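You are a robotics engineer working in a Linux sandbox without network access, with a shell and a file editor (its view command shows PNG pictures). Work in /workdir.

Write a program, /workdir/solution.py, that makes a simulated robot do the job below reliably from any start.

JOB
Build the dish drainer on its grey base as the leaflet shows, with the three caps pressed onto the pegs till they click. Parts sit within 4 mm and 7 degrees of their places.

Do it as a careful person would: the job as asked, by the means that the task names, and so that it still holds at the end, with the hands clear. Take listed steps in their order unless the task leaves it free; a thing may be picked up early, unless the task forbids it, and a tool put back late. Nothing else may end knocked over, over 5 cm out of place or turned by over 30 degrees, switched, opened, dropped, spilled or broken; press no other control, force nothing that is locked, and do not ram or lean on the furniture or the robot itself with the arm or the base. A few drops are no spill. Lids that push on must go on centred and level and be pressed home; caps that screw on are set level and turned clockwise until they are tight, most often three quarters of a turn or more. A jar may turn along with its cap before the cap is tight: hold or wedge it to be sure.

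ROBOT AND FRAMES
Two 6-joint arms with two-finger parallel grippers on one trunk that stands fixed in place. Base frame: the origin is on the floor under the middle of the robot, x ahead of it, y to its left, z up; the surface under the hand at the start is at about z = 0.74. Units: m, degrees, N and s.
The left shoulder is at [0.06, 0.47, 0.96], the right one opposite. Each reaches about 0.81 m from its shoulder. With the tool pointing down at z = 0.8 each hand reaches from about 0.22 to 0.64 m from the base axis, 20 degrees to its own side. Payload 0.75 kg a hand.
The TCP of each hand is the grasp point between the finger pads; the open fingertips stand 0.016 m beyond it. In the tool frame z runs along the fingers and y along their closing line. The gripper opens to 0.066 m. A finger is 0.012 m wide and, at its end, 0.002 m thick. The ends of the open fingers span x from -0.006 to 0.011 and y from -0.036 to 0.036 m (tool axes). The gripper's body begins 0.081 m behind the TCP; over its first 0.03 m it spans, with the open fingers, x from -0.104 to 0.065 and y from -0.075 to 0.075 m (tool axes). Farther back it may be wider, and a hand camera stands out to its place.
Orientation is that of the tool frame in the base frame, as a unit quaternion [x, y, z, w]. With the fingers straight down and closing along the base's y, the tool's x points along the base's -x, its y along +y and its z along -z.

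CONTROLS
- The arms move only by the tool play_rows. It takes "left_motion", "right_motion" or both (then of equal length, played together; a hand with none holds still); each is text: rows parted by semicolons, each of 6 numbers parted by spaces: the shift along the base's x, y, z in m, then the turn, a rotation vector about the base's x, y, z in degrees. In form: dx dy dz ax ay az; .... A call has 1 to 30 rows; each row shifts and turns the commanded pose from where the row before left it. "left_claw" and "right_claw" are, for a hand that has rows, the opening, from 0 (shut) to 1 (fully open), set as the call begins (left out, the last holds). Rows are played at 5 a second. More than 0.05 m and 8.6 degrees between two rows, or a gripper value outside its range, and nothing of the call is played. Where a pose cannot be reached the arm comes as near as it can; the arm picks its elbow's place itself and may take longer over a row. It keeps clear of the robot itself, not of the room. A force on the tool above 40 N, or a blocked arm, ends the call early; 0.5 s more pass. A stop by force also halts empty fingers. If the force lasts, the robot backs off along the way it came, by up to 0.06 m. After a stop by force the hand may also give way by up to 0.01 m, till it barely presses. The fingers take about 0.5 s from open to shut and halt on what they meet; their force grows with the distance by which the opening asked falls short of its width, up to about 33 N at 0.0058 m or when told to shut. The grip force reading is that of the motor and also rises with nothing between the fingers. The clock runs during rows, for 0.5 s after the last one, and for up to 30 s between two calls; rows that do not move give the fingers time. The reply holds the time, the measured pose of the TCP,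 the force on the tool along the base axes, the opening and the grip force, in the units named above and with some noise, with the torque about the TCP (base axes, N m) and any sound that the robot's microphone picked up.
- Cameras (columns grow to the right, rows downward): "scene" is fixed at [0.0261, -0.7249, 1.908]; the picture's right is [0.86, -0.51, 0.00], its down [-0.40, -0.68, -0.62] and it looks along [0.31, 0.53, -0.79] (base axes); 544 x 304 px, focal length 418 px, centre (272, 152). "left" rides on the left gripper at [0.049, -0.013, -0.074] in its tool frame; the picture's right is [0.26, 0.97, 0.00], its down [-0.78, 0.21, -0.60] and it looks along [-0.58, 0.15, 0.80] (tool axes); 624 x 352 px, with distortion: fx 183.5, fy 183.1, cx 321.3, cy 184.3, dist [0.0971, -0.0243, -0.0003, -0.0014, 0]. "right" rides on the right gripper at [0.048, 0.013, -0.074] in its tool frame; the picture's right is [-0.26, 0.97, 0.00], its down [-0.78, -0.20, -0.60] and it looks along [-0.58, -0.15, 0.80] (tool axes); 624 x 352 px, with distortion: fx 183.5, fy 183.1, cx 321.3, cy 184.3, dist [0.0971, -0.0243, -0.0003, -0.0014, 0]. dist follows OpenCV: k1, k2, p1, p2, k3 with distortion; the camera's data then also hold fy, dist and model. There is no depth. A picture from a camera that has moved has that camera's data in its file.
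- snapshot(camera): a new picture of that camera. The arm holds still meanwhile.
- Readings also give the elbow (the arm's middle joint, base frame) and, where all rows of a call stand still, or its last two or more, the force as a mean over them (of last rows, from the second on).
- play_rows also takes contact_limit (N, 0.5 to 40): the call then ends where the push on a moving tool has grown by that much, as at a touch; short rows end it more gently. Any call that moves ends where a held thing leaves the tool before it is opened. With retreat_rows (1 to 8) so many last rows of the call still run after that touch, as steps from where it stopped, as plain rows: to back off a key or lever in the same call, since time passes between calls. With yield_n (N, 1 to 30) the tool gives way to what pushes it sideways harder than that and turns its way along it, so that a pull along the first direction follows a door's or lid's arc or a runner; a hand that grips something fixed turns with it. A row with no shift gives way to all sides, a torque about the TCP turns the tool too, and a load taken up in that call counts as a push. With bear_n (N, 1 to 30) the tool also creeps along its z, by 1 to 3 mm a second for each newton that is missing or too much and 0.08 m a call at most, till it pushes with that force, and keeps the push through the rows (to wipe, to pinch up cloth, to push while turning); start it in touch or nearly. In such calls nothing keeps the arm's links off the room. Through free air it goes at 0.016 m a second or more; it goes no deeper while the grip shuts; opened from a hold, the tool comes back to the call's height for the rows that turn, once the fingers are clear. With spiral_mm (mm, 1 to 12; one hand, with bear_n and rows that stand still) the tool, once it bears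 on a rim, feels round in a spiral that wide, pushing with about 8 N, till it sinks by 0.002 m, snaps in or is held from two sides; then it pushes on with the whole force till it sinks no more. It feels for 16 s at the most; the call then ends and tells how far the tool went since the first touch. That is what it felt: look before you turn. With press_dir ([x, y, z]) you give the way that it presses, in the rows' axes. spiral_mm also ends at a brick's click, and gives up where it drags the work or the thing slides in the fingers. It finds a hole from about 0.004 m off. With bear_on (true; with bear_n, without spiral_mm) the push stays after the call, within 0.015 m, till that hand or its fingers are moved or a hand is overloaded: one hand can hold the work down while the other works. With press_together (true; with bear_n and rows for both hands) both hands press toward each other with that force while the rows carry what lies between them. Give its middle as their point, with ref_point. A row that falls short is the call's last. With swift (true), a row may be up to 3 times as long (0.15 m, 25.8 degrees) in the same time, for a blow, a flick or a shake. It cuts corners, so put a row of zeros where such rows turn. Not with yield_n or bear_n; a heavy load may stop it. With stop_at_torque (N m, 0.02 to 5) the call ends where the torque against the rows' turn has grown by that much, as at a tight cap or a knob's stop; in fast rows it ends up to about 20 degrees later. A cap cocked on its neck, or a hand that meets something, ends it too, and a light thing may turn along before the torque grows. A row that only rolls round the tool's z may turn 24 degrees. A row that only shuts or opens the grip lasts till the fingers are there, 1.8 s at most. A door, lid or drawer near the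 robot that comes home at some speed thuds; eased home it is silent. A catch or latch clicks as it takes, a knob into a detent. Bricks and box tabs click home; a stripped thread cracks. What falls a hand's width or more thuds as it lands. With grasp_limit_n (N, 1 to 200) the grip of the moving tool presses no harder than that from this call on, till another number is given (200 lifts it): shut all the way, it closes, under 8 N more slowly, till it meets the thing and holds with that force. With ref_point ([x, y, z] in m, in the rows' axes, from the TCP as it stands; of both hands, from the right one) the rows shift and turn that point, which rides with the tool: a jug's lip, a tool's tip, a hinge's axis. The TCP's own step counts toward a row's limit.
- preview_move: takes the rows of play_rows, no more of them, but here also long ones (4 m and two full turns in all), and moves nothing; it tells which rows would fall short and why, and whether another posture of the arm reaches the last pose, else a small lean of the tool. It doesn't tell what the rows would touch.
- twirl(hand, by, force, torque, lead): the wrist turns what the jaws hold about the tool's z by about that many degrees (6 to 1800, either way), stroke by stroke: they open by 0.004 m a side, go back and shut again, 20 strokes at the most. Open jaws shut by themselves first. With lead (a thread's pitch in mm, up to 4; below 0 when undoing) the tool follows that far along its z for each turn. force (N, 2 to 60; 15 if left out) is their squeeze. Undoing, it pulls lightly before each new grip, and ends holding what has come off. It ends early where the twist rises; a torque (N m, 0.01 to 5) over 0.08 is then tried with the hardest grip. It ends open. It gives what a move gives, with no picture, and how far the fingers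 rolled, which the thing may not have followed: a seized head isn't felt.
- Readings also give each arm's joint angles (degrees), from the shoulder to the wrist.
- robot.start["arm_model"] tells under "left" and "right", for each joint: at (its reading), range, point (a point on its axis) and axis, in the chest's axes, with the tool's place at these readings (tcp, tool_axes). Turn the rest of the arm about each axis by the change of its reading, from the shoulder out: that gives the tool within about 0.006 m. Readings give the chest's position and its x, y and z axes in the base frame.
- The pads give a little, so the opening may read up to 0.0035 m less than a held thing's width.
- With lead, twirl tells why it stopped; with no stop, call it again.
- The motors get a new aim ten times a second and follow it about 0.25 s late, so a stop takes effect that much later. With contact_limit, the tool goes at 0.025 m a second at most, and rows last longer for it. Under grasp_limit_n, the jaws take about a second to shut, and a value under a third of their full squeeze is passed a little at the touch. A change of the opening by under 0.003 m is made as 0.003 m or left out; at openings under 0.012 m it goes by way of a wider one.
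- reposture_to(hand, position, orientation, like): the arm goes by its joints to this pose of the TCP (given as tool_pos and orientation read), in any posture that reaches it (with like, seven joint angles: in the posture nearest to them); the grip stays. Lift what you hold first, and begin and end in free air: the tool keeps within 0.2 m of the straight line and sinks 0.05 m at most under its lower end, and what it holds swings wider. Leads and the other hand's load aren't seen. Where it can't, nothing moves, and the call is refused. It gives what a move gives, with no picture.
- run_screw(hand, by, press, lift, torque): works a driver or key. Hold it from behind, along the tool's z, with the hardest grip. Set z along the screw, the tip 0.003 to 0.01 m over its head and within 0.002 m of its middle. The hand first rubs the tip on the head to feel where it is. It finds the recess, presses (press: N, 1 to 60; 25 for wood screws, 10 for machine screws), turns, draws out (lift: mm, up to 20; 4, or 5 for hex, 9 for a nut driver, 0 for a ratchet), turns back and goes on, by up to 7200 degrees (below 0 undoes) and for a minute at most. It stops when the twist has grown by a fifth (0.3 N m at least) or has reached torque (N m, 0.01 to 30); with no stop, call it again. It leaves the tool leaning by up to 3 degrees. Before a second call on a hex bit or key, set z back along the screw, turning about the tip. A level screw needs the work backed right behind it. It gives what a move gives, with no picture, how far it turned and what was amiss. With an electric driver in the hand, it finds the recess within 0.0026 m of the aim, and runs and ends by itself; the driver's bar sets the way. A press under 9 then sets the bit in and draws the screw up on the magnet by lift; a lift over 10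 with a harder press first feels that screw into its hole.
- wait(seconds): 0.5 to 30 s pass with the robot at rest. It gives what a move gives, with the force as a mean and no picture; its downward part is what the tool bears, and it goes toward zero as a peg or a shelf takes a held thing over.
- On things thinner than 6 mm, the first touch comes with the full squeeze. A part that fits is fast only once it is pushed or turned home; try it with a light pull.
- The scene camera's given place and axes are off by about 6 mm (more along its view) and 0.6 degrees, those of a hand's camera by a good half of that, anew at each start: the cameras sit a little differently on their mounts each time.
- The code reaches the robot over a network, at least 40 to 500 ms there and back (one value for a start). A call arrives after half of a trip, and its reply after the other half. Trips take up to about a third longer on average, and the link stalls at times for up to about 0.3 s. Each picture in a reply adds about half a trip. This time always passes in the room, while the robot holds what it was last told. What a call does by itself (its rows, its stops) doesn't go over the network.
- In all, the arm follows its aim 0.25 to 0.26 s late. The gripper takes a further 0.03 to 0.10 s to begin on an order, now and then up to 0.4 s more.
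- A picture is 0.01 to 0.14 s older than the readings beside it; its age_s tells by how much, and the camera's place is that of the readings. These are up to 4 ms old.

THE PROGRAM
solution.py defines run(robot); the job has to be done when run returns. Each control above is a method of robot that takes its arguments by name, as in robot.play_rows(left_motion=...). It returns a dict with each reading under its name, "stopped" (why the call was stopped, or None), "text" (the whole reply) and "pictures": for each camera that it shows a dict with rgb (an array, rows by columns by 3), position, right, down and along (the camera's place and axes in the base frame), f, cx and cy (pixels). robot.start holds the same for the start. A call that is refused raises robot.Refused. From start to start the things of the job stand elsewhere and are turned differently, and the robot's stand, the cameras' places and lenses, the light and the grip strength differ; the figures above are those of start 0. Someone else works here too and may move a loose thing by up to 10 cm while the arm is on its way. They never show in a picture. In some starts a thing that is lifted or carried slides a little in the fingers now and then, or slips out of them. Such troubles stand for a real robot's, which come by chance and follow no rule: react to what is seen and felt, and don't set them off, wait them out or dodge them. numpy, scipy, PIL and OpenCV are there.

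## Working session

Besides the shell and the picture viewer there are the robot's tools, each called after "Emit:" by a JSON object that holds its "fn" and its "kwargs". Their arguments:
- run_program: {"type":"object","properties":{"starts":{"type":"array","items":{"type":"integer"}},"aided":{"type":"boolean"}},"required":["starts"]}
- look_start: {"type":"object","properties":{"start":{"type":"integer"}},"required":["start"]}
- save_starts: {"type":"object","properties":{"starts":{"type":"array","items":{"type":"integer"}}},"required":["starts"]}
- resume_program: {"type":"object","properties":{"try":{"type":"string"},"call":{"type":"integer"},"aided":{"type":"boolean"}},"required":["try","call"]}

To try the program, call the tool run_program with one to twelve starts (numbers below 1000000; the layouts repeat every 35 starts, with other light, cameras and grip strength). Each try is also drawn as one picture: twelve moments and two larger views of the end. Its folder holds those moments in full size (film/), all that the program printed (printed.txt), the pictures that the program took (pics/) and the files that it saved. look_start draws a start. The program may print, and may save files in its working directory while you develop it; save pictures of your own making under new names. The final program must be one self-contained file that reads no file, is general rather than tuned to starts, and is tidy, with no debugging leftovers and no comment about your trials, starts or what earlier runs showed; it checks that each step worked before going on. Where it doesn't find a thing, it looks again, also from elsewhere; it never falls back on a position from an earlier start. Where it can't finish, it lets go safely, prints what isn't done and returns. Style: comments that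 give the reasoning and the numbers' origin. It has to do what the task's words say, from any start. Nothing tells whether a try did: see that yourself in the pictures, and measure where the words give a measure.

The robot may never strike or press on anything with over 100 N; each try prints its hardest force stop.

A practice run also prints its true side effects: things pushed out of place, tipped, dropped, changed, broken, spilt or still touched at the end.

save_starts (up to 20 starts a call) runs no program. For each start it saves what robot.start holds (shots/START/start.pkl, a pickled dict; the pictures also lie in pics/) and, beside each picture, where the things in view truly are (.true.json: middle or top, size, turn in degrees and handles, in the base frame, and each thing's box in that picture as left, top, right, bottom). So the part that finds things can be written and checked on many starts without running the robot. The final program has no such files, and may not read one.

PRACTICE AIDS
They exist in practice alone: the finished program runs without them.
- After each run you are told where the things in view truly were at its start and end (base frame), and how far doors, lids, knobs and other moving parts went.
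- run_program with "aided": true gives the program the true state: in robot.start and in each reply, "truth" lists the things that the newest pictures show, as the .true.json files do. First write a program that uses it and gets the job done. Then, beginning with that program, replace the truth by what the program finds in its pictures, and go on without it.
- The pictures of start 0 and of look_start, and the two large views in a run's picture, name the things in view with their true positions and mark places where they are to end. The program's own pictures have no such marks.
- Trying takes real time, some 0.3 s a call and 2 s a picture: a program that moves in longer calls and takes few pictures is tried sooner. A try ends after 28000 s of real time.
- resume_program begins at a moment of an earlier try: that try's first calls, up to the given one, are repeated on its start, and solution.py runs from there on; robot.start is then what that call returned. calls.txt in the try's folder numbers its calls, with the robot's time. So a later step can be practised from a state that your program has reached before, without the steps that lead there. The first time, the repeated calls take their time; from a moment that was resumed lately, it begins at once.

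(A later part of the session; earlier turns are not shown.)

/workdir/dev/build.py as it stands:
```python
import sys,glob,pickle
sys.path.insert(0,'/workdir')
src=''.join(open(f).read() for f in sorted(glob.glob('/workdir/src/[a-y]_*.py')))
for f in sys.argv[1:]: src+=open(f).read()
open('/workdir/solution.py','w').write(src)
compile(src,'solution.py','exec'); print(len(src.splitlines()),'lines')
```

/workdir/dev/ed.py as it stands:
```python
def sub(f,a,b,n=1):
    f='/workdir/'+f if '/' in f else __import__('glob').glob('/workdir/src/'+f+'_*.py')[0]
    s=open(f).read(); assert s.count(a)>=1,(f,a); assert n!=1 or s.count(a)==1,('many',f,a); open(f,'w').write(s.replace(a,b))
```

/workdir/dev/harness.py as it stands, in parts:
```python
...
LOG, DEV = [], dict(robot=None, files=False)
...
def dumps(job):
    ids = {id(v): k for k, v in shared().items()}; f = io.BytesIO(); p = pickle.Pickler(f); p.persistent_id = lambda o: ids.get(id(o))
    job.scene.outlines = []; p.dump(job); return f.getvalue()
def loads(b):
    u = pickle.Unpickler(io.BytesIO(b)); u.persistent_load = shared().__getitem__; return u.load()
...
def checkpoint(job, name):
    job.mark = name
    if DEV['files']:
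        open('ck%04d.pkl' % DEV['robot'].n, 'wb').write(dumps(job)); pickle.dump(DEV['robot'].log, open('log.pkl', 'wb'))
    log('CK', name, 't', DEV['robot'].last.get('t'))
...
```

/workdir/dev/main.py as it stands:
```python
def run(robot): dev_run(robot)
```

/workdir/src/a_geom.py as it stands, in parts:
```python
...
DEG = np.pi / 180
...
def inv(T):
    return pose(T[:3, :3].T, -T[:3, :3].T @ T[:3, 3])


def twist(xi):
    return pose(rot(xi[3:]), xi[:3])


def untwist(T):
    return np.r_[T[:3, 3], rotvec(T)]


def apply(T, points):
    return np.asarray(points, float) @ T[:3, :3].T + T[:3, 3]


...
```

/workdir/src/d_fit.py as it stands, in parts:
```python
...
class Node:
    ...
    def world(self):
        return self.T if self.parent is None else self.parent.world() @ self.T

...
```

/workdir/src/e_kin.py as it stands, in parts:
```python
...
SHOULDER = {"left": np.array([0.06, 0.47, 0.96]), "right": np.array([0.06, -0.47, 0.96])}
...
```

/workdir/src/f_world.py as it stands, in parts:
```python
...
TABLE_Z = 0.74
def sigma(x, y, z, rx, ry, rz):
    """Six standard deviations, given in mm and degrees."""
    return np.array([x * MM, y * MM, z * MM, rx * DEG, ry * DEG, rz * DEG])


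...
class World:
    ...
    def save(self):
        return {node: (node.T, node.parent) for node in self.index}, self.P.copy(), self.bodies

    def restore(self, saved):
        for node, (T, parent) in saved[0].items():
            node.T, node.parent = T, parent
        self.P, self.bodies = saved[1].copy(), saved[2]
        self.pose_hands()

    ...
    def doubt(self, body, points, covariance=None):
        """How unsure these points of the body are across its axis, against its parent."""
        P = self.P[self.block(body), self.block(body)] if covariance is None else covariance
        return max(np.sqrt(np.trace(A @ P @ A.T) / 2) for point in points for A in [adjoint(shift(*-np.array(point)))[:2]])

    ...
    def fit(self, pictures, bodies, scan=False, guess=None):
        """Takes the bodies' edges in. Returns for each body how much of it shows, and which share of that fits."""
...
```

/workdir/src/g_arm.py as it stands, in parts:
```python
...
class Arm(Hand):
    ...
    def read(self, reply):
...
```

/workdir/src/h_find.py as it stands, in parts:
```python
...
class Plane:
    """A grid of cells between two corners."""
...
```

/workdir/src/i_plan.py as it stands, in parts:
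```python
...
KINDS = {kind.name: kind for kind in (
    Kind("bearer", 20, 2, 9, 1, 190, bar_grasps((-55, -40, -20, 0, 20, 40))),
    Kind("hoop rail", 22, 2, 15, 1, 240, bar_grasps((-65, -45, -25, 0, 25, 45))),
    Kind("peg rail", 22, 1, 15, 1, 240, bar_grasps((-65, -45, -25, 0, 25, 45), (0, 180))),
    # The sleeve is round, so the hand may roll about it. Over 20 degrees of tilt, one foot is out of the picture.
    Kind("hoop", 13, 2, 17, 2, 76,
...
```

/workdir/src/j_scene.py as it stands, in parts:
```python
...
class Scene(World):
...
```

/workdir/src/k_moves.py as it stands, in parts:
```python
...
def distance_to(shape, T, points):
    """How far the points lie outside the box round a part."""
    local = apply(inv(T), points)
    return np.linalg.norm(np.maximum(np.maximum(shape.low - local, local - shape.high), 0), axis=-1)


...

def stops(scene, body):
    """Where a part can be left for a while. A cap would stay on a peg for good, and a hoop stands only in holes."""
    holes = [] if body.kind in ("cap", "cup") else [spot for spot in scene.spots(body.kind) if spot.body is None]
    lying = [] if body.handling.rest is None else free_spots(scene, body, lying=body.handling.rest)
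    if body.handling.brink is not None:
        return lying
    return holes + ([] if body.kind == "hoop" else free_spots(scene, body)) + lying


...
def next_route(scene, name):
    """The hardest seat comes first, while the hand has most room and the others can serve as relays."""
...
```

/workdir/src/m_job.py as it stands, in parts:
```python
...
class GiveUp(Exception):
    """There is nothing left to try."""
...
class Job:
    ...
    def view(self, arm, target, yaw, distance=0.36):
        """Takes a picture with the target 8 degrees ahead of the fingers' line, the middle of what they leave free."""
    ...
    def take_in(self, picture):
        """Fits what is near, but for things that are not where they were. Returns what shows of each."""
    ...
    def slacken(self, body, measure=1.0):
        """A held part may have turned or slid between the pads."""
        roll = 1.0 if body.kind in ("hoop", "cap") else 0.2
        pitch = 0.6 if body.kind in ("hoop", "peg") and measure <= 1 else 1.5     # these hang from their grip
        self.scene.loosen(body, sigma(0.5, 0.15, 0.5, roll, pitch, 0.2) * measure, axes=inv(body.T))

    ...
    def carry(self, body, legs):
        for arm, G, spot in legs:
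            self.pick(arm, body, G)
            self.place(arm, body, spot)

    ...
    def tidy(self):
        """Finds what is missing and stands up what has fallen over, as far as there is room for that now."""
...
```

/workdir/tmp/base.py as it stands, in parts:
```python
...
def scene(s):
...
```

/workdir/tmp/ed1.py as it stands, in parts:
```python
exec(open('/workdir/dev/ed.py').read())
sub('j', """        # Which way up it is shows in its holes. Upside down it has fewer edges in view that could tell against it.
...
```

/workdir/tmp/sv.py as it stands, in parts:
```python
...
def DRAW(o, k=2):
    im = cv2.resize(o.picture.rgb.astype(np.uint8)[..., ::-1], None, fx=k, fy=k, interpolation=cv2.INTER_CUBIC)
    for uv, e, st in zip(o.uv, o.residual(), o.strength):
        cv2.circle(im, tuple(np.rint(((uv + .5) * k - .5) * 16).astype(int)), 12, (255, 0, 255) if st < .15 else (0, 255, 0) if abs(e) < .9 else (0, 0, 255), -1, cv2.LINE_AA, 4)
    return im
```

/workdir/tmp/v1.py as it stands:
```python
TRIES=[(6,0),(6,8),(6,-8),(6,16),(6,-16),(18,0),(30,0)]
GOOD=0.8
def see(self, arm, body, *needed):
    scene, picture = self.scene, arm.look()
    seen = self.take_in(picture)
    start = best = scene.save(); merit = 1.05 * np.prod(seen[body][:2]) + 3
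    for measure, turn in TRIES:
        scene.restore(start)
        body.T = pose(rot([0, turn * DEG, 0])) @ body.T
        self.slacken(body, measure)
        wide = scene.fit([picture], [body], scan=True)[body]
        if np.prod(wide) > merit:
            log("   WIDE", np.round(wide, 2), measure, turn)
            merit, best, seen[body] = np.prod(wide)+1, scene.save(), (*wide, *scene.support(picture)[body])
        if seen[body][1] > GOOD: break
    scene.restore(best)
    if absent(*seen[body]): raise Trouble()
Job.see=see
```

```bash
cd /workdir; cat > tmp/b3.py <<'E'
from sv import *
exec(open('tmp/v1.py').read())
class Rb: n=0; last={}; truth=[]
DEV['robot']=Rb(); ims=[]
for f in sorted(glob.glob(f'tmp/bench/hoop_*_{sys.argv[1]}.pkl'))[::2]:
    job=loads(open(f,'rb').read()); arm,body,p=job.bench; sc=job.scene; arm.look=lambda:p
    ref=body.T; base=sc.save(); rnd=np.random.default_rng(sum(f.encode())); feet=KINDS[body.kind].feet
    r=sc.fit([p],[body])[body]; im0=DRAW(sc.outlines[0]) if sc.outlines else None
    for k in range(2):
        sc.restore(base); job.slacken(body); LOG.clear()
        xi=rnd.uniform(-1,1,6)*sigma(3,0,3,7,17,2)
        body.T=twist(xi)@ref
        job.see(arm,body); e=np.linalg.norm(apply(body.T,feet)-apply(ref,feet),axis=1).max()*1000
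        d=untwist(body.T@inv(ref))*U; sd=sc.doubt(body,feet)*1000
        g=sc.fit([p],[body])[body]
        print(f[19:],'ref %.0f/%.2f'%r,(xi*U).round(0),'-> e %.1f sd %.1f'%(e,sd),d.round(1),'%.0f/%.2f'%g,[l[10:34] for l in LOG if 'WIDE' in l][-1:])
        if e>6 and len(ims)<6 and sc.outlines: ims+= [im0[:480,400:880],DRAW(sc.outlines[0])[:480,400:880]]
cv2.imwrite('tmp/m.jpg',np.vstack([np.hstack(ims[0::2]),np.hstack(ims[1::2])]))
E
export OMP_NUM_THREADS=1; cd tmp; python3 b3.py 2
```

```text
start126_384_2.pkl ref 17/0.97 [-2. -0.  2.  2. -8. -1.] -> e 13.2 sd 0.9 [-1.4 -0.3  3.   1.3 -5.8 -0.9] 19/0.85 ['[19.23 0.85] 6 0']
start126_384_2.pkl ref 17/0.97 [ 2.  0. -2. -1. 14.  1.] -> e 13.7 sd 1.1 [ 0.8  0.1 -2.7 -1.8  6.3  0.9] 16/1.00 ['[15.13 0.92] 6 0']
start127_449_2.pkl ref 22/1.00 [-2.  0. -1.  2. 17.  1.] -> e 11.4 sd 4.0 [-0.   0.1 -1.5 -0.8  5.9  0.8] 19/0.72 ['[19.94 0.82] 6 -8']
start127_449_2.pkl ref 22/1.00 [ 2. -0. -1.  3. -5. -1.] -> e 0.7 sd 0.7 [ 0.6  0.1 -0.6 -0.  -0.2  0.1] 22/0.96 ['[21.22 0.93] 6 0']
start129_506_2.pkl ref 17/0.91 [  1.   0.   2.  -6. -11.   1.] -> e 7.1 sd 8.9 [ 0.4 -0.1  0.6  0.1 -4.1 -0.8] 19/0.94 ['[18.03 0.97] 30 0']
start129_506_2.pkl ref 17/0.91 [-1. -0.  3. -3. -7.  2.] -> e 5.3 sd 6.1 [-0.9 -0.5  1.8  0.2 -2.1  0.2] 17/0.91 ['[16.26 0.95] 6 0']
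start130_486_2.pkl ref 17/1.00 [ -1.   0.   2.   4. -14.  -1.] -> e 0.9 sd 1.0 [ 0.1  0.1  0.3 -0.  -0.4 -0.1] 18/0.94 ['[18.8 0.83] 6 8']
start130_486_2.pkl ref 17/1.00 [ 2.  0. -0.  2. -2.  1.] -> e 1.2 sd 1.2 [ 0.2  0.1 -0.7  0.   0.3  0.2] 17/0.99 ['[15.16 0.99] 6 0']
start133_450_2.pkl ref 19/0.82 [-2.  0.  0. -6.  8.  1.] -> e 7.5 sd 2.2 [ 0.2  0.1 -1.3 -1.2  3.5  0.9] 19/0.89 ['[18.73 0.94] 6 0']
start133_450_2.pkl ref 19/0.82 [ 3.  0. -1. -6.  4.  1.] -> e 0.8 sd 1.1 [ 0.1  0.  -0.2 -0.1  0.3  0.1] 19/0.89 ['[19.15 0.88] 6 -16']
start134_401_2.pkl ref 19/0.90 [-2.  0.  2.  5.  6.  0.] -> e 0.9 sd 0.9 [-0.8 -0.1  0.8 -0.1  0.3  0.3] 19/0.88 ['[18.92 0.9] 6 0']
start134_401_2.pkl ref 19/0.90 [ 1.  0. -3. -2. -1. -1.] -> e 2.5 sd 0.9 [ 2.   0.5 -2.1  0.2 -0.4 -0.7] 19/0.81 ['[18.72 0.81] 6 0']
start135_413_2.pkl ref 17/0.89 [ 0. -0. -1.  6. -6. -0.] -> e 0.2 sd 1.0 [ 0.1 -0.  -0.1 -0.1 -0.2  0. ] 17/0.89 ['[17.41 0.87] 6 0']
start135_413_2.pkl ref 17/0.89 [ 0. -0.  3. -2. 13.  1.] -> e 1.2 sd 1.2 [-0.9 -0.   1.   0.1 -0.1  0.5] 17/0.95 ['[17.61 0.91] 6 -8']
start136_462_2.pkl ref 19/0.92 [ -1.   0.   2.   4. -14.  -1.] -> e 19.6 sd 0.7 [ -0.3   0.2   2.6   4.8 -10.   -0.8] 24/0.61 ['[24.46 0.62] 6 0']
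start136_462_2.pkl ref 19/0.92 [ 2.  0. -0.  2. -2.  1.] -> e 2.3 sd 1.0 [ 0.9 -0.  -1.2 -0.1  0.3  0.6] 17/0.86 ['[16.07 0.81] 6 0']
start137_352_2.pkl ref 21/0.87 [-3. -0.  1.  4.  5. -1.] -> e 2.7 sd 1.4 [-0.6 -0.   0.8  0.3 -0.9 -0.6] 21/0.90 ['[21.37 0.9] 6 0']
start137_352_2.pkl ref 21/0.87 [  3.  -0.   3.  -3. -10.  -1.] -> e 1.0 sd 1.3 [ 0.4 -0.2  0.1  0.  -0.7  0.2] 23/0.88 ['[22.5 0.94] 6 8']
start151_365_2.pkl ref 18/0.90 [-3. -0.  1.  4.  5. -1.] -> e 2.4 sd 2.1 [ 0.5 -0.  -0.8 -0.5  0.8  0.5] 19/0.92 ['[16.41 0.96] 18 0']
start151_365_2.pkl ref 18/0.90 [  3.  -0.   3.  -3. -10.  -1.] -> e 1.5 sd 2.0 [ 0.3 -0.2 -0.4 -0.4  0.5  0.4] 18/0.90 ['[18.04 0.9] 6 8']
```

View /workdir/tmp/m.jpg

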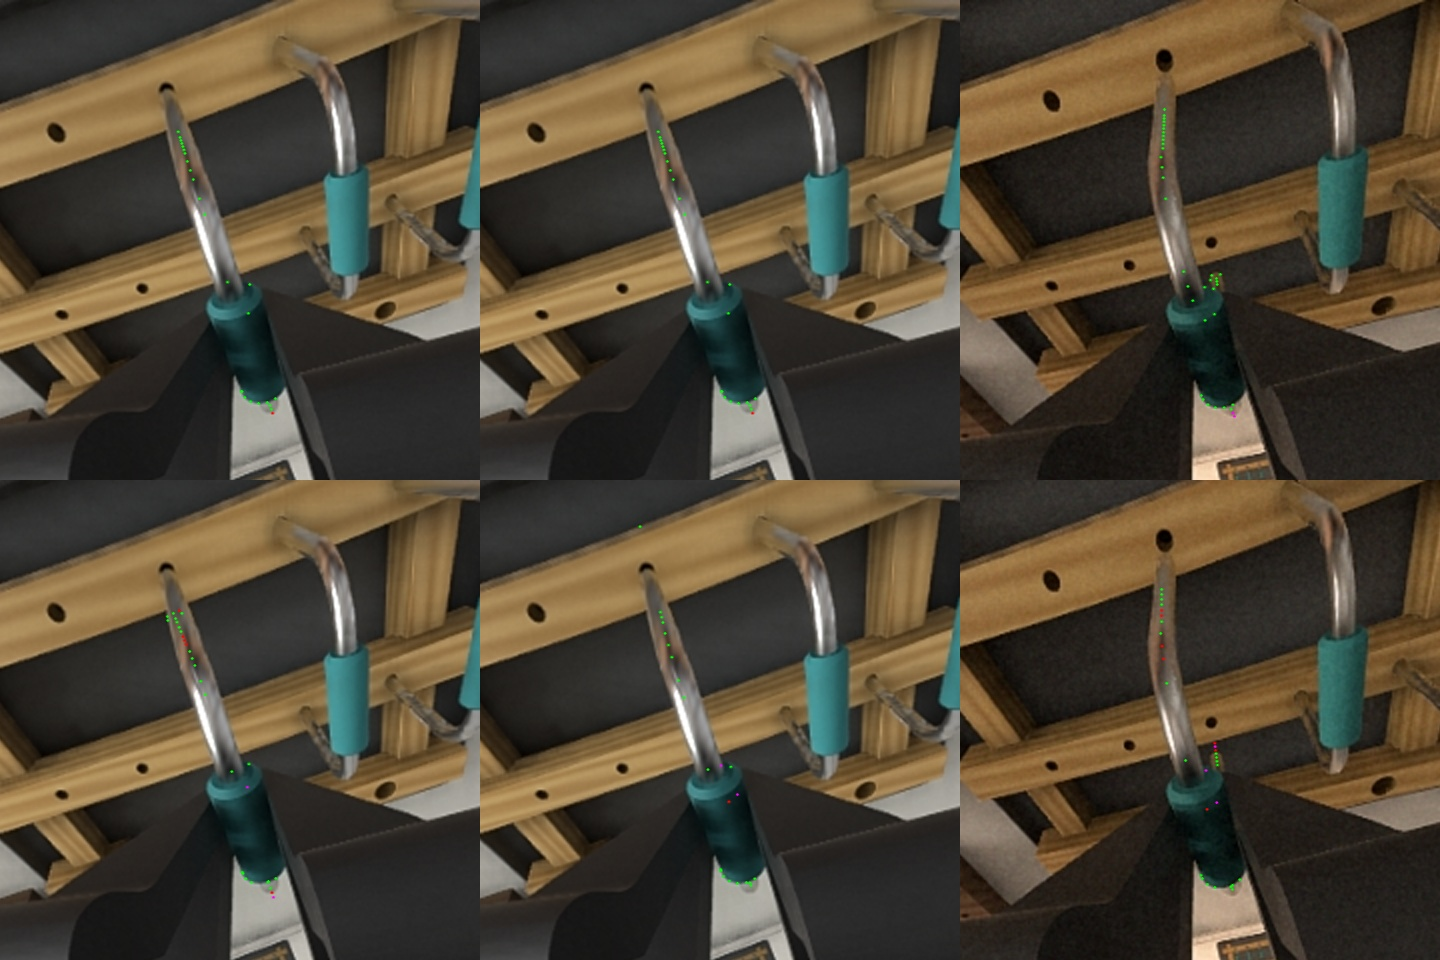

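```bash
export OMP_NUM_THREADS=1; cd /workdir/tmp; (for k in peg cap hooprail; do python3 b2.py $k src 4; done; for k in bearer cup; do python3 b2.py $k v1 4; done) > o1.txt 2>&1 & (for k in peg cap hooprail; do python3 b2.py $k v1 4; done;  for k in bearer cup; do python3 b2.py $k src 4; done) > o2.txt 2>&1; wait; cat o1.txt o2.txt | sort | grep look
```

```text
bearer src look 1 n 20 <2: 0.40  2-4: 0.10  4-8: 0.30  >8: 0.20 trouble 0.00
bearer src look 2 n 20 <2: 0.10  2-4: 0.10  4-8: 0.55  >8: 0.25 trouble 0.00
bearer src look 3 n 20 <2: 0.35  2-4: 0.25  4-8: 0.30  >8: 0.10 trouble 0.00
bearer v1 look 1 n 20 <2: 0.50  2-4: 0.25  4-8: 0.25  >8: 0.00 trouble 0.00
bearer v1 look 2 n 20 <2: 0.20  2-4: 0.10  4-8: 0.40  >8: 0.30 trouble 0.00
bearer v1 look 3 n 20 <2: 0.35  2-4: 0.20  4-8: 0.40  >8: 0.05 trouble 0.00
cap src look 1 n 20 <2: 0.60  2-4: 0.30  4-8: 0.10  >8: 0.00 trouble 0.00
cap src look 2 n 20 <2: 0.70  2-4: 0.20  4-8: 0.10  >8: 0.00 trouble 0.00
cap src look 3 n 20 <2: 0.85  2-4: 0.05  4-8: 0.10  >8: 0.00 trouble 0.00
cap v1 look 1 n 20 <2: 0.65  2-4: 0.30  4-8: 0.05  >8: 0.00 trouble 0.00
cap v1 look 2 n 20 <2: 0.75  2-4: 0.25  4-8: 0.00  >8: 0.00 trouble 0.00
cap v1 look 3 n 20 <2: 0.95  2-4: 0.00  4-8: 0.05  >8: 0.00 trouble 0.00
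cup src look 1 n 20 <2: 0.80  2-4: 0.15  4-8: 0.05  >8: 0.00 trouble 0.00
cup src look 2 n 20 <2: 0.95  2-4: 0.00  4-8: 0.05  >8: 0.00 trouble 0.00
cup src look 3 n 20 <2: 1.00  2-4: 0.00  4-8: 0.00  >8: 0.00 trouble 0.00
cup v1 look 1 n 20 <2: 0.85  2-4: 0.15  4-8: 0.00  >8: 0.00 trouble 0.00
cup v1 look 2 n 20 <2: 1.00  2-4: 0.00  4-8: 0.00  >8: 0.00 trouble 0.00
cup v1 look 3 n 20 <2: 1.00  2-4: 0.00  4-8: 0.00  >8: 0.00 trouble 0.00
hooprail src look 1 n 20 <2: 0.80  2-4: 0.05  4-8: 0.05  >8: 0.10 trouble 0.00
hooprail src look 2 n 20 <2: 0.95  2-4: 0.05  4-8: 0.00  >8: 0.00 trouble 0.00
hooprail src look 3 n 20 <2: 0.90  2-4: 0.10  4-8: 0.00  >8: 0.00 trouble 0.00
hooprail v1 look 1 n 20 <2: 0.90  2-4: 0.05  4-8: 0.00  >8: 0.05 trouble 0.00
hooprail v1 look 2 n 20 <2: 1.00  2-4: 0.00  4-8: 0.00  >8: 0.00 trouble 0.00
hooprail v1 look 3 n 20 <2: 1.00  2-4: 0.00  4-8: 0.00  >8: 0.00 trouble 0.00
peg src look 1 n 40 <2: 0.68  2-4: 0.12  4-8: 0.20  >8: 0.00 trouble 0.00
peg src look 2 n 40 <2: 0.47  2-4: 0.33  4-8: 0.17  >8: 0.03 trouble 0.00
peg src look 3 n 40 <2: 0.53  2-4: 0.28  4-8: 0.10  >8: 0.10 trouble 0.00
peg v1 look 1 n 40 <2: 0.85  2-4: 0.03  4-8: 0.10  >8: 0.03 trouble 0.00
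peg v1 look 2 n 40 <2: 0.68  2-4: 0.20  4-8: 0.07  >8: 0.05 trouble 0.00
peg v1 look 3 n 40 <2: 0.53  2-4: 0.28  4-8: 0.12  >8: 0.07 trouble 0.00
```

```bash
cd /workdir; python3 - <<'E'
exec(open('/workdir/dev/ed.py').read())
sub('k','''def stops(scene, body):
''','''def bare_place(scene, arm):
    """Where the table is bare for 9 cm all round, or most nearly so, within easy reach and near the hand."""
    low, high = scene.table
    grid = Plane(low, high, 0.02).xy.reshape(-1, 2)
    points = np.c_[grid, np.full(len(grid), TABLE_Z)]
    room = np.min([distance_to(body.shape, body.world(), points) for body in scene.bodies + scene.scenery if body.parent is None]
                  + [*(grid - low).T, high[1] - grid[:, 1]], 0)
    reach, way = (np.linalg.norm(grid - place[:2], axis=1) for place in (SHOULDER[arm.name], arm.tool.place()))
    return points[np.argmax(np.minimum(room, 0.09) - 0.05 * way - 0.5 * np.maximum(np.abs(reach - 0.42) - 0.14, 0))]


def stops(scene, body):
''')
E
cat > dev/collect.py <<'E'

_pick = Job.pick
def pick(self, arm, body, G):
    _pick(self, arm, body, G)
    if body.kind in ('cap', 'cup'): return
    place = bare_place(self.scene, arm)
    azimuth = np.arctan2(*(place - SHOULDER[arm.name])[1::-1])
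    picture = self.view(arm, place, azimuth / DEG, 0.21)
    self.slacken(body)
    picture.about = body
    self.take_in(picture)
    self.bench = (arm, body, picture); self.truth = DEV['robot'].truth
    open('bench_%s_%d.pkl' % (body.kind.replace(' ', ''), picture.n), 'wb').write(dumps(self)); del self.bench
Job.pick = pick
_un = Scene.unfilled
def unfilled(self):
    u = _un(self)
    if u and u[0] == 'cap' and getattr(self, 'really', False): raise GiveUp('enough')
    return u
_build = Job.build
def build(self):
    while (to_do := self.scene.unfilled()) and to_do[0] != 'cap':
        checkpoint(self, to_do[0])
        _, body, legs = next_route(self.scene, to_do[0])
        if not legs: raise GiveUp("no way to the seat of a " + to_do[0])
        self.carry(body, legs)
        self.tidy()
    raise GiveUp('enough')
Job.build = build
E
export OMP_NUM_THREADS=1; python3 dev/build.py dev/harness.py dev/collect.py dev/main.py; cd tmp; python3 - <<'E'
from sv import *
class Rb: n=0; last={}; truth=[]
DEV['robot']=Rb()
for f in sorted(glob.glob('tmp/bench/*_1.pkl'))[::3]:
    job=loads(open(f,'rb').read()); arm,body,p=job.bench; sc=job.scene
    pl=bare_place(sc,arm); print(f[10:],arm.name,pl.round(2),'room %.3f'%min(distance_to(b.shape,b.world(),pl) for b in sc.bodies if b.parent is None),'reach %.2f'%np.linalg.norm((pl-SHOULDER[arm.name])[:2]),sc.table.round(2).ravel())
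E
```

```text
3020 lines
bearer_042_start134_147_1.pkl left [0.38 0.56 0.74] room 0.103 reach 0.33 [ 0.22 -0.52  0.56  0.67]
bearer_042_start137_144_1.pkl left [0.5  0.55 0.74] room 0.133 reach 0.45 [ 0.18 -0.51  0.5   0.67]
cap_042_start127_732_1.pkl right [ 0.35 -0.5   0.74] room 0.096 reach 0.29 [ 0.23 -0.66  0.55  0.52]
cap_042_start133_748_1.pkl right [ 0.36 -0.49  0.74] room 0.102 reach 0.30 [ 0.22 -0.61  0.54  0.58]
cup_042_start136_896_1.pkl right [ 0.44 -0.51  0.74] room 0.095 reach 0.38 [ 0.32 -0.61  0.66  0.58]
hoop_042_start126_380_1.pkl right [ 0.55 -0.54  0.74] room 0.077 reach 0.50 [ 0.27 -0.62  0.64  0.59]
hoop_042_start127_518_1.pkl right [ 0.37 -0.56  0.74] room 0.089 reach 0.32 [ 0.23 -0.66  0.55  0.52]
hoop_042_start130_482_1.pkl right [ 0.42 -0.22  0.74] room 0.089 reach 0.44 [ 0.32 -0.46  0.69  0.72]
hoop_042_start133_516_1.pkl right [ 0.54 -0.51  0.74] room 0.095 reach 0.48 [ 0.22 -0.61  0.54  0.58]
hoop_042_start135_409_1.pkl right [ 0.45 -0.14  0.74] room 0.083 reach 0.51 [ 0.33 -0.46  0.68  0.73]
hoop_042_start136_540_1.pkl right [ 0.42 -0.49  0.74] room 0.096 reach 0.36 [ 0.32 -0.61  0.66  0.58]
hoop_042_start151_361_1.pkl right [ 0.55 -0.47  0.74] room 0.107 reach 0.49 [ 0.23 -0.57  0.55  0.62]
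hooprail_042_start127_301_1.pkl left [0.39 0.22 0.74] room 0.111 reach 0.41 [ 0.23 -0.66  0.55  0.52]
hooprail_042_start133_248_1.pkl left [0.38 0.21 0.74] room 0.090 reach 0.41 [ 0.22 -0.61  0.54  0.58]
peg_042_start129_693_1.pkl right [ 0.44 -0.59  0.74] room 0.080 reach 0.40 [ 0.32 -0.67  0.67  0.51]
peg_042_start134_927_1.pkl right [ 0.32 -0.26  0.74] room 0.097 reach 0.33 [ 0.22 -0.52  0.56  0.67]
peg_042_start137_590_1.pkl right [ 0.32 -0.39  0.74] room 0.088 reach 0.27 [ 0.18 -0.51  0.5   0.67]
```

Emit:
{"fn": "run_program", "kwargs": {"starts": [139,141,143,145,147,149], "aided": true}}

```text
start 139: the program ran to its end; ended at 751 s after 650 calls; force stops 0; side effects: none; picture: runs/044_start139/film.png
truly, at the start (base frame, m): drainer base middle [0.436, 0.053, 0.75], turned 84.0 degrees; notched bearer middle [0.37, 0.405, 0.753], turned -90.0 degrees; notched bearer middle [0.357, 0.515, 0.753], turned -124.0 degrees; hoop rail middle [0.218, 0.097, 0.754], turned 88.0 degrees; hoop rail middle [0.399, 0.278, 0.754], turned 8.0 degrees; peg rail middle [0.411, 0.36, 0.761], turned -180.0 degrees; plate hoop middle [0.517, -0.235, 0.794], turned -96.0 degrees; plate hoop middle [0.513, -0.279, 0.794], turned -96.0 degrees; plate hoop middle [0.508, -0.323, 0.794], turned -96.0 degrees; plate hoop middle [0.504, -0.367, 0.794], turned -96.0 degrees; plate hoop middle [0.499, -0.41, 0.794], turned -96.0 degrees; glass peg middle [0.422, -0.247, 0.8], turned -96.0 degrees; glass peg middle [0.416, -0.313, 0.8], turned -96.0 degrees; glass peg middle [0.409, -0.379, 0.8], turned -96.0 degrees; cutlery cup middle [0.26, -0.187, 0.785], turned 103.0 degrees; peg cap middle [0.346, -0.166, 0.749], turned 175.0 degrees
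truly, at the end (base frame, m): drainer base middle [0.379, 0.034, 0.75], turned 85.0 degrees; notched bearer middle [0.39, 0.154, 0.759], turned -95.0 degrees; notched bearer middle [0.37, -0.085, 0.759], turned 85.0 degrees; hoop rail middle [0.304, 0.041, 0.771], turned 85.0 degrees; hoop rail middle [0.38, 0.034, 0.771], turned -95.0 degrees; peg rail middle [0.456, 0.028, 0.778], turned -95.0 degrees; plate hoop middle [0.342, 0.038, 0.817], turned -95.0 degrees; plate hoop middle [0.338, -0.011, 0.817], turned -95.0 degrees; plate hoop middle [0.334, -0.058, 0.817], turned -95.0 degrees; plate hoop middle [0.347, 0.087, 0.817], turned -95.0 degrees; plate hoop middle [0.351, 0.133, 0.817], turned -95.0 degrees; glass peg middle [0.464, 0.124, 0.823], turned 175.0 degrees; glass peg middle [0.454, 0.004, 0.823], turned -140.0 degrees; glass peg middle [0.459, 0.064, 0.823], turned -139.0 degrees; cutlery cup middle [0.26, -0.187, 0.785], turned 103.0 degrees; peg cap middle [0.346, -0.166, 0.749], turned 175.0 degrees
Giving up: enough. Not in place: cap, cap, cap, cup.
650 JUDGE BAD br0.7 br1.6 hl0.8 hl1.0 pl1.5 hp1.1 hp1.2 hp1.3 hp2.5 hp1.5 pg1.4 pg1.5 pg1.4 cp218.4 calls 650 t 750.5 cpu 170

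start 141: the program ran to its end; ended at 892 s after 774 calls; force stops 0; side effects: none; picture: runs/044_start141/film.png
truly, at the start (base frame, m): drainer base middle [0.542, 0.083, 0.75], turned 180.0 degrees; notched bearer middle [0.555, 0.384, 0.753], turned -79.0 degrees; notched bearer middle [0.596, 0.524, 0.753], turned 44.0 degrees; hoop rail middle [0.503, 0.23, 0.754], turned 2.0 degrees; hoop rail middle [0.564, 0.281, 0.754], turned 2.0 degrees; peg rail middle [0.558, 0.328, 0.761], turned 0.0 degrees; plate hoop middle [0.565, -0.206, 0.794], turned -85.0 degrees; plate hoop middle [0.569, -0.25, 0.794], turned -85.0 degrees; plate hoop middle [0.573, -0.294, 0.794], turned -85.0 degrees; plate hoop middle [0.576, -0.338, 0.794], turned -85.0 degrees; plate hoop middle [0.58, -0.382, 0.794], turned -85.0 degrees; glass peg middle [0.475, -0.236, 0.8], turned -85.0 degrees; glass peg middle [0.48, -0.301, 0.8], turned -85.0 degrees; glass peg middle [0.485, -0.367, 0.8], turned -85.0 degrees; cutlery cup middle [0.418, -0.115, 0.785], turned 141.0 degrees; peg cap middle [0.518, -0.445, 0.749], turned -127.0 degrees
truly, at the end (base frame, m): drainer base middle [0.438, 0.018, 0.75], turned -178.0 degrees; notched bearer middle [0.319, 0.015, 0.759], turned -178.0 degrees; notched bearer middle [0.559, 0.021, 0.759], turned 2.0 degrees; hoop rail middle [0.437, 0.094, 0.771], turned 1.0 degrees; hoop rail middle [0.439, 0.018, 0.771], turned 1.0 degrees; peg rail middle [0.441, -0.058, 0.778], turned -178.0 degrees; plate hoop middle [0.534, 0.059, 0.817], turned 1.0 degrees; plate hoop middle [0.486, 0.058, 0.817], turned 2.0 degrees; plate hoop middle [0.438, 0.056, 0.817], turned 1.0 degrees; plate hoop middle [0.392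, 0.055, 0.817], turned 1.0 degrees; plate hoop middle [0.342, 0.054, 0.817], turned 1.0 degrees; glass peg middle [0.537, -0.055, 0.823], turned 1.0 degrees; glass peg middle [0.417, -0.059, 0.823], turned -104.0 degrees; glass peg middle [0.477, -0.057, 0.823], turned -119.0 degrees; cutlery cup middle [0.359, -0.223, 0.785], turned 156.0 degrees; peg cap middle [0.355, -0.165, 0.749], turned 4.0 degrees
Giving up: enough. Not in place: cap, cap, cap, cup.
774 JUDGE BAD br1.5 br1.6 hl1.7 hl1.0 pl0.6 hp1.4 hp1.4 hp1.3 hp3.4 hp1.9 pg0.6 pg0.4 pg0.5 cp169.4 cp225.8 calls 774 t 891.5 cpu 158

start 143: the program ran to its end; ended at 783 s after 603 calls; force stops 0; side effects: none; picture: runs/044_start143/film.png
truly, at the start (base frame, m): drainer base middle [0.364, -0.019, 0.75], turned -93.0 degrees; notched bearer middle [0.438, 0.351, 0.753], turned -95.0 degrees; notched bearer middle [0.532, 0.445, 0.753], turned 59.0 degrees; hoop rail middle [0.43, 0.192, 0.754], turned -5.0 degrees; hoop rail middle [0.425, 0.245, 0.754], turned 0.0 degrees; peg rail middle [0.393, 0.299, 0.761], turned 1.0 degrees; plate hoop middle [0.552, -0.245, 0.794], turned -90.0 degrees; plate hoop middle [0.552, -0.289, 0.794], turned -90.0 degrees; plate hoop middle [0.552, -0.333, 0.794], turned -90.0 degrees; plate hoop middle [0.552, -0.377, 0.794], turned -90.0 degrees; plate hoop middle [0.552, -0.421, 0.794], turned -90.0 degrees; glass peg middle [0.459, -0.268, 0.8], turned -90.0 degrees; glass peg middle [0.459, -0.334, 0.8], turned -90.0 degrees; glass peg middle [0.459, -0.4, 0.8], turned -90.0 degrees; cutlery cup middle [0.486, -0.543, 0.785], turned 71.0 degrees; peg cap middle [0.383, -0.276, 0.749], turned 4.0 degrees
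truly, at the end (base frame, m): drainer base middle [0.364, -0.019, 0.75], turned -93.0 degrees; notched bearer middle [0.358, -0.139, 0.759], turned 87.0 degrees; notched bearer middle [0.371, 0.101, 0.759], turned 87.0 degrees; hoop rail middle [0.365, -0.019, 0.771], turned -93.0 degrees; hoop rail middle [0.289, -0.015, 0.771], turned -93.0 degrees; peg rail middle [0.44, -0.023, 0.778], turned -93.0 degrees; plate hoop middle [0.329, 0.032, 0.817], turned -93.0 degrees; plate hoop middle [0.327, -0.015, 0.817], turned -93.0 degrees; plate hoop middle [0.322, -0.111, 0.817], turned -93.0 degrees; plate hoop middle [0.324, -0.065, 0.817], turned -93.0 degrees; plate hoop middle [0.332, 0.08, 0.817], turned -93.0 degrees; glass peg middle [0.445, 0.073, 0.823], turned 12.0 degrees; glass peg middle [0.443, 0.013, 0.823], turned 12.0 degrees; glass peg middle [0.439, -0.047, 0.823], turned 12.0 degrees; cutlery cup middle [0.486, -0.543, 0.785], turned 71.0 degrees; peg cap middle [0.383, -0.276, 0.749], turned 4.0 degrees
Giving up: enough. Not in place: cap, cap, cap, cup.
603 JUDGE BAD br0.3 br0.7 hl1.0 hl0.9 pl0.5 hp1.2 hp2.2 hp2.1 hp0.5 hp1.5 pg0.1 pg1.2 pg0.4 cp417.8 cp267.3 calls 603 t 782.3 cpu 121

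start 145: the program ran to its end; ended at 1024 s after 827 calls; force stops 0; side effects: none; picture: runs/044_start145/film.png
truly, at the start (base frame, m): drainer base middle [0.516, -0.06, 0.75], turned -93.0 degrees; notched bearer middle [0.52, 0.305, 0.753], turned -90.0 degrees; notched bearer middle [0.527, 0.424, 0.753], turned -156.0 degrees; hoop rail middle [0.488, 0.147, 0.754], turned -2.0 degrees; hoop rail middle [0.498, 0.199, 0.754], turned 3.0 degrees; peg rail middle [0.499, 0.257, 0.761], turned 3.0 degrees; plate hoop middle [0.573, -0.277, 0.794], turned -87.0 degrees; plate hoop middle [0.575, -0.321, 0.794], turned -87.0 degrees; plate hoop middle [0.577, -0.365, 0.794], turned -87.0 degrees; plate hoop middle [0.579, -0.409, 0.794], turned -87.0 degrees; plate hoop middle [0.581, -0.453, 0.794], turned -87.0 degrees; glass peg middle [0.481, -0.303, 0.8], turned -87.0 degrees; glass peg middle [0.484, -0.369, 0.8], turned -87.0 degrees; glass peg middle [0.487, -0.435, 0.8], turned -87.0 degrees; cutlery cup middle [0.452, -0.608, 0.785], turned -28.0 degrees; peg cap middle [0.357, -0.146, 0.749], turned 25.0 degrees
truly, at the end (base frame, m): drainer base middle [0.448, -0.065, 0.75], turned -94.0 degrees; notched bearer middle [0.456, 0.055, 0.759], turned -94.0 degrees; notched bearer middle [0.44, -0.185, 0.759], turned -94.0 degrees; hoop rail middle [0.449, -0.065, 0.771], turned -94.0 degrees; hoop rail middle [0.373, -0.06, 0.771], turned -94.0 degrees; peg rail middle [0.524, -0.07, 0.778], turned -94.0 degrees; plate hoop middle [0.413, -0.015, 0.817], turned -94.0 degrees; plate hoop middle [0.411, -0.061, 0.817], turned -94.0 degrees; plate hoop middle [0.404, -0.159, 0.817], turned -94.0 degrees; plate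 hoop middle [0.408, -0.111, 0.817], turned -94.0 degrees; plate hoop middle [0.417, 0.033, 0.817], turned -93.0 degrees; glass peg middle [0.531, 0.025, 0.823], turned 26.0 degrees; glass peg middle [0.527, -0.034, 0.823], turned 12.0 degrees; glass peg middle [0.523, -0.095, 0.823], turned 10.0 degrees; cutlery cup middle [0.452, -0.608, 0.785], turned -28.0 degrees; peg cap middle [0.565, -0.54, 0.749], turned -91.0 degrees
Giving up: enough. Not in place: cap, cap, cap, cup.
827 JUDGE BAD br0.5 br0.5 hl1.0 hl0.9 pl0.6 hp0.7 hp1.6 hp1.1 hp1.5 hp0.5 pg0.7 pg0.8 pg1.1 cp437.0 cp217.6 calls 827 t 1023.6 cpu 168

start 147: the program ran to its end; ended at 893 s after 667 calls; force stops 0; side effects: none; picture: runs/044_start147/film.png
truly, at the start (base frame, m): drainer base middle [0.564, -0.013, 0.75], turned -92.0 degrees; notched bearer middle [0.49, 0.34, 0.753], turned -92.0 degrees; notched bearer middle [0.502, 0.447, 0.753], turned -68.0 degrees; hoop rail middle [0.583, 0.199, 0.754], turned -2.0 degrees; hoop rail middle [0.525, 0.245, 0.754], turned 0.0 degrees; peg rail middle [0.641, 0.285, 0.761], turned 180.0 degrees; plate hoop middle [0.647, -0.283, 0.794], turned -100.0 degrees; plate hoop middle [0.639, -0.327, 0.794], turned -100.0 degrees; plate hoop middle [0.631, -0.37, 0.794], turned -100.0 degrees; plate hoop middle [0.623, -0.413, 0.794], turned -100.0 degrees; plate hoop middle [0.616, -0.457, 0.794], turned -100.0 degrees; glass peg middle [0.552, -0.288, 0.8], turned -100.0 degrees; glass peg middle [0.54, -0.353, 0.8], turned -100.0 degrees; glass peg middle [0.528, -0.418, 0.8], turned -100.0 degrees; cutlery cup middle [0.393, -0.081, 0.785], turned -16.0 degrees; peg cap middle [0.469, -0.396, 0.749], turned -65.0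 degrees
truly, at the end (base frame, m): drainer base middle [0.429, -0.071, 0.75], turned -93.0 degrees; notched bearer middle [0.436, 0.049, 0.759], turned -93.0 degrees; notched bearer middle [0.422, -0.191, 0.759], turned -93.0 degrees; hoop rail middle [0.429, -0.071, 0.771], turned -93.0 degrees; hoop rail middle [0.354, -0.067, 0.771], turned -93.0 degrees; peg rail middle [0.505, -0.075, 0.778], turned -93.0 degrees; plate hoop middle [0.389, -0.116, 0.817], turned -93.0 degrees; plate hoop middle [0.386, -0.163, 0.817], turned -93.0 degrees; plate hoop middle [0.391, -0.069, 0.817], turned -93.0 degrees; plate hoop middle [0.397, 0.027, 0.817], turned -93.0 degrees; plate hoop middle [0.395, -0.022, 0.817], turned -93.0 degrees; glass peg middle [0.511, 0.021, 0.823], turned 11.0 degrees; glass peg middle [0.507, -0.039, 0.823], turned -4.0 degrees; glass peg middle [0.504, -0.099, 0.823], turned -4.0 degrees; cutlery cup middle [0.59, -0.532, 0.785], turned -62.0 degrees; peg cap middle [0.469, -0.396, 0.749], turned -65.0 degrees
Giving up: enough. Not in place: cap, cap, cap, cup.
667 JUDGE BAD br0.7 br0.7 hl0.0 hl0.9 pl0.5 hp1.1 hp1.9 hp0.1 hp0.9 hp1.7 pg1.1 pg0.2 pg0.4 cp363.5 cp324.5 calls 667 t 892.4 cpu 132

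start 149: the program ran to its end; ended at 870 s after 600 calls; force stops 0; side effects: none; picture: runs/044_start149/film.png
truly, at the start (base frame, m): drainer base middle [0.428, 0.0, 0.75], turned -90.0 degrees; notched bearer middle [0.411, 0.372, 0.753], turned 90.0 degrees; notched bearer middle [0.41, 0.463, 0.753], turned 70.0 degrees; hoop rail middle [0.424, 0.202, 0.754], turned 1.0 degrees; hoop rail middle [0.425, 0.245, 0.754], turned 0.0 degrees; peg rail middle [0.438, 0.31, 0.761], turned -2.0 degrees; plate hoop middle [0.501, -0.218, 0.794], turned -77.0 degrees; plate hoop middle [0.511, -0.261, 0.794], turned -77.0 degrees; plate hoop middle [0.521, -0.304, 0.794], turned -77.0 degrees; plate hoop middle [0.53, -0.347, 0.794], turned -77.0 degrees; plate hoop middle [0.54, -0.39, 0.794], turned -77.0 degrees; glass peg middle [0.415, -0.26, 0.8], turned -77.0 degrees; glass peg middle [0.43, -0.325, 0.8], turned -77.0 degrees; glass peg middle [0.445, -0.389, 0.8], turned -77.0 degrees; cutlery cup middle [0.311, -0.291, 0.785], turned 147.0 degrees; peg cap middle [0.341, -0.426, 0.749], turned -170.0 degrees
truly, at the end (base frame, m): drainer base middle [0.428, 0.0, 0.75], turned -90.0 degrees; notched bearer middle [0.429, 0.12, 0.759], turned 90.0 degrees; notched bearer middle [0.428, -0.12, 0.759], turned -90.0 degrees; hoop rail middle [0.429, 0.0, 0.771], turned -90.0 degrees; hoop rail middle [0.353, 0.001, 0.771], turned -90.0 degrees; peg rail middle [0.505, -0.001, 0.778], turned -90.0 degrees; plate hoop middle [0.391, 0.001, 0.817], turned -91.0 degrees; plate hoop middle [0.39, -0.048, 0.817], turned -91.0 degrees; plate hoop middle [0.391, -0.096, 0.817], turned -91.0 degrees; plate hoop middle [0.391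, 0.046, 0.817], turned -91.0 degrees; plate hoop middle [0.391, 0.098, 0.817], turned -91.0 degrees; glass peg middle [0.505, 0.095, 0.823], turned 60.0 degrees; glass peg middle [0.505, 0.035, 0.823], turned 46.0 degrees; glass peg middle [0.505, -0.025, 0.823], turned 31.0 degrees; cutlery cup middle [0.311, -0.291, 0.785], turned 147.0 degrees; peg cap middle [0.341, -0.426, 0.749], turned -170.0 degrees
Giving up: enough. Not in place: cap, cap, cap, cup.
600 JUDGE BAD br1.0 br0.0 hl1.0 hl1.4 pl1.5 hp1.4 hp0.0 hp1.0 hp2.2 hp2.2 pg1.4 pg1.4 pg1.4 cp269.7 cp258.9 calls 600 t 869.3 cpu 192
```

```bash
cd /workdir; ls; wc -l src/*; ls runs/044_start*/bench_* | head -50; ls tmp/*.py | head -50
```

```text
dev
explib.py
pics
plot.py
runs
shots
solution.py
src
src_bak_1656
src_bak_1935
src_bak_2300
start0
tmp
tools.py
    84 src/a_geom.py
   245 src/b_shapes.py
   100 src/c_picture.py
   188 src/d_fit.py
    61 src/e_kin.py
   346 src/f_world.py
   165 src/g_arm.py
   245 src/h_find.py
   247 src/i_plan.py
   288 src/j_scene.py
   292 src/k_moves.py
   631 src/m_job.py
     4 src/z_run.py
  2896 total
runs/044_start139/bench_bearer_116.pkl
runs/044_start139/bench_bearer_82.pkl
runs/044_start139/bench_hoop_278.pkl
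runs/044_start139/bench_hoop_322.pkl
runs/044_start139/bench_hoop_362.pkl
runs/044_start139/bench_hoop_405.pkl
runs/044_start139/bench_hoop_462.pkl
runs/044_start139/bench_hooprail_153.pkl
runs/044_start139/bench_hooprail_186.pkl
runs/044_start139/bench_peg_521.pkl
runs/044_start139/bench_peg_567.pkl
runs/044_start139/bench_peg_626.pkl
runs/044_start139/bench_pegrail_224.pkl
runs/044_start141/bench_bearer_121.pkl
runs/044_start141/bench_bearer_175.pkl
runs/044_start141/bench_hoop_378.pkl
runs/044_start141/bench_hoop_411.pkl
runs/044_start141/bench_hoop_504.pkl
runs/044_start141/bench_hoop_545.pkl
runs/044_start141/bench_hoop_581.pkl
runs/044_start141/bench_hooprail_231.pkl
runs/044_start141/bench_hooprail_266.pkl
runs/044_start141/bench_peg_653.pkl
runs/044_start141/bench_peg_714.pkl
runs/044_start141/bench_peg_750.pkl
runs/044_start141/bench_pegrail_311.pkl
runs/044_start141/bench_pegrail_339.pkl
runs/044_start143/bench_bearer_115.pkl
runs/044_start143/bench_bearer_54.pkl
runs/044_start143/bench_bearer_80.pkl
runs/044_start143/bench_hoop_298.pkl
runs/044_start143/bench_hoop_333.pkl
runs/044_start143/bench_hoop_375.pkl
runs/044_start143/bench_hoop_415.pkl
runs/044_start143/bench_hoop_457.pkl
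runs/044_start143/bench_hooprail_144.pkl
runs/044_start143/bench_hooprail_217.pkl
runs/044_start143/bench_peg_495.pkl
runs/044_start143/bench_peg_535.pkl
runs/044_start143/bench_peg_568.pkl
runs/044_start143/bench_pegrail_253.pkl
runs/044_start145/bench_bearer_134.pkl
runs/044_start145/bench_bearer_168.pkl
runs/044_start145/bench_bearer_211.pkl
runs/044_start145/bench_hoop_455.pkl
runs/044_start145/bench_hoop_508.pkl
runs/044_start145/bench_hoop_550.pkl
runs/044_start145/bench_hoop_590.pkl
runs/044_start145/bench_hoop_631.pkl
runs/044_start145/bench_hooprail_254.pkl
tmp/b1.py
tmp/b2.py
tmp/b3.py
tmp/ba.py
tmp/ba2.py
tmp/base.py
tmp/c1.py
tmp/c2.py
tmp/col.py
tmp/d1.py
tmp/d2.py
tmp/e1.py
tmp/e_1.py
tmp/e_2.py
tmp/e_3.py
tmp/e_4.py
tmp/ed1.py
tmp/f1.py
tmp/f10.py
tmp/f11.py
tmp/f12.py
tmp/f13.py
tmp/f2.py
tmp/f3.py
tmp/f4.py
tmp/f5.py
tmp/f6.py
tmp/f7.py
tmp/f8.py
tmp/f9.py
tmp/fing.py
tmp/h1.py
tmp/h2.py
tmp/h3.py
tmp/h4.py
tmp/held.py
tmp/j1.py
tmp/j2.py
tmp/j3.py
tmp/j4.py
tmp/j5.py
tmp/j6.py
tmp/j7.py
tmp/j8.py
tmp/k1.py
tmp/k2.py
tmp/k3.py
tmp/k4.py
tmp/l1.py
tmp/l2.py
```

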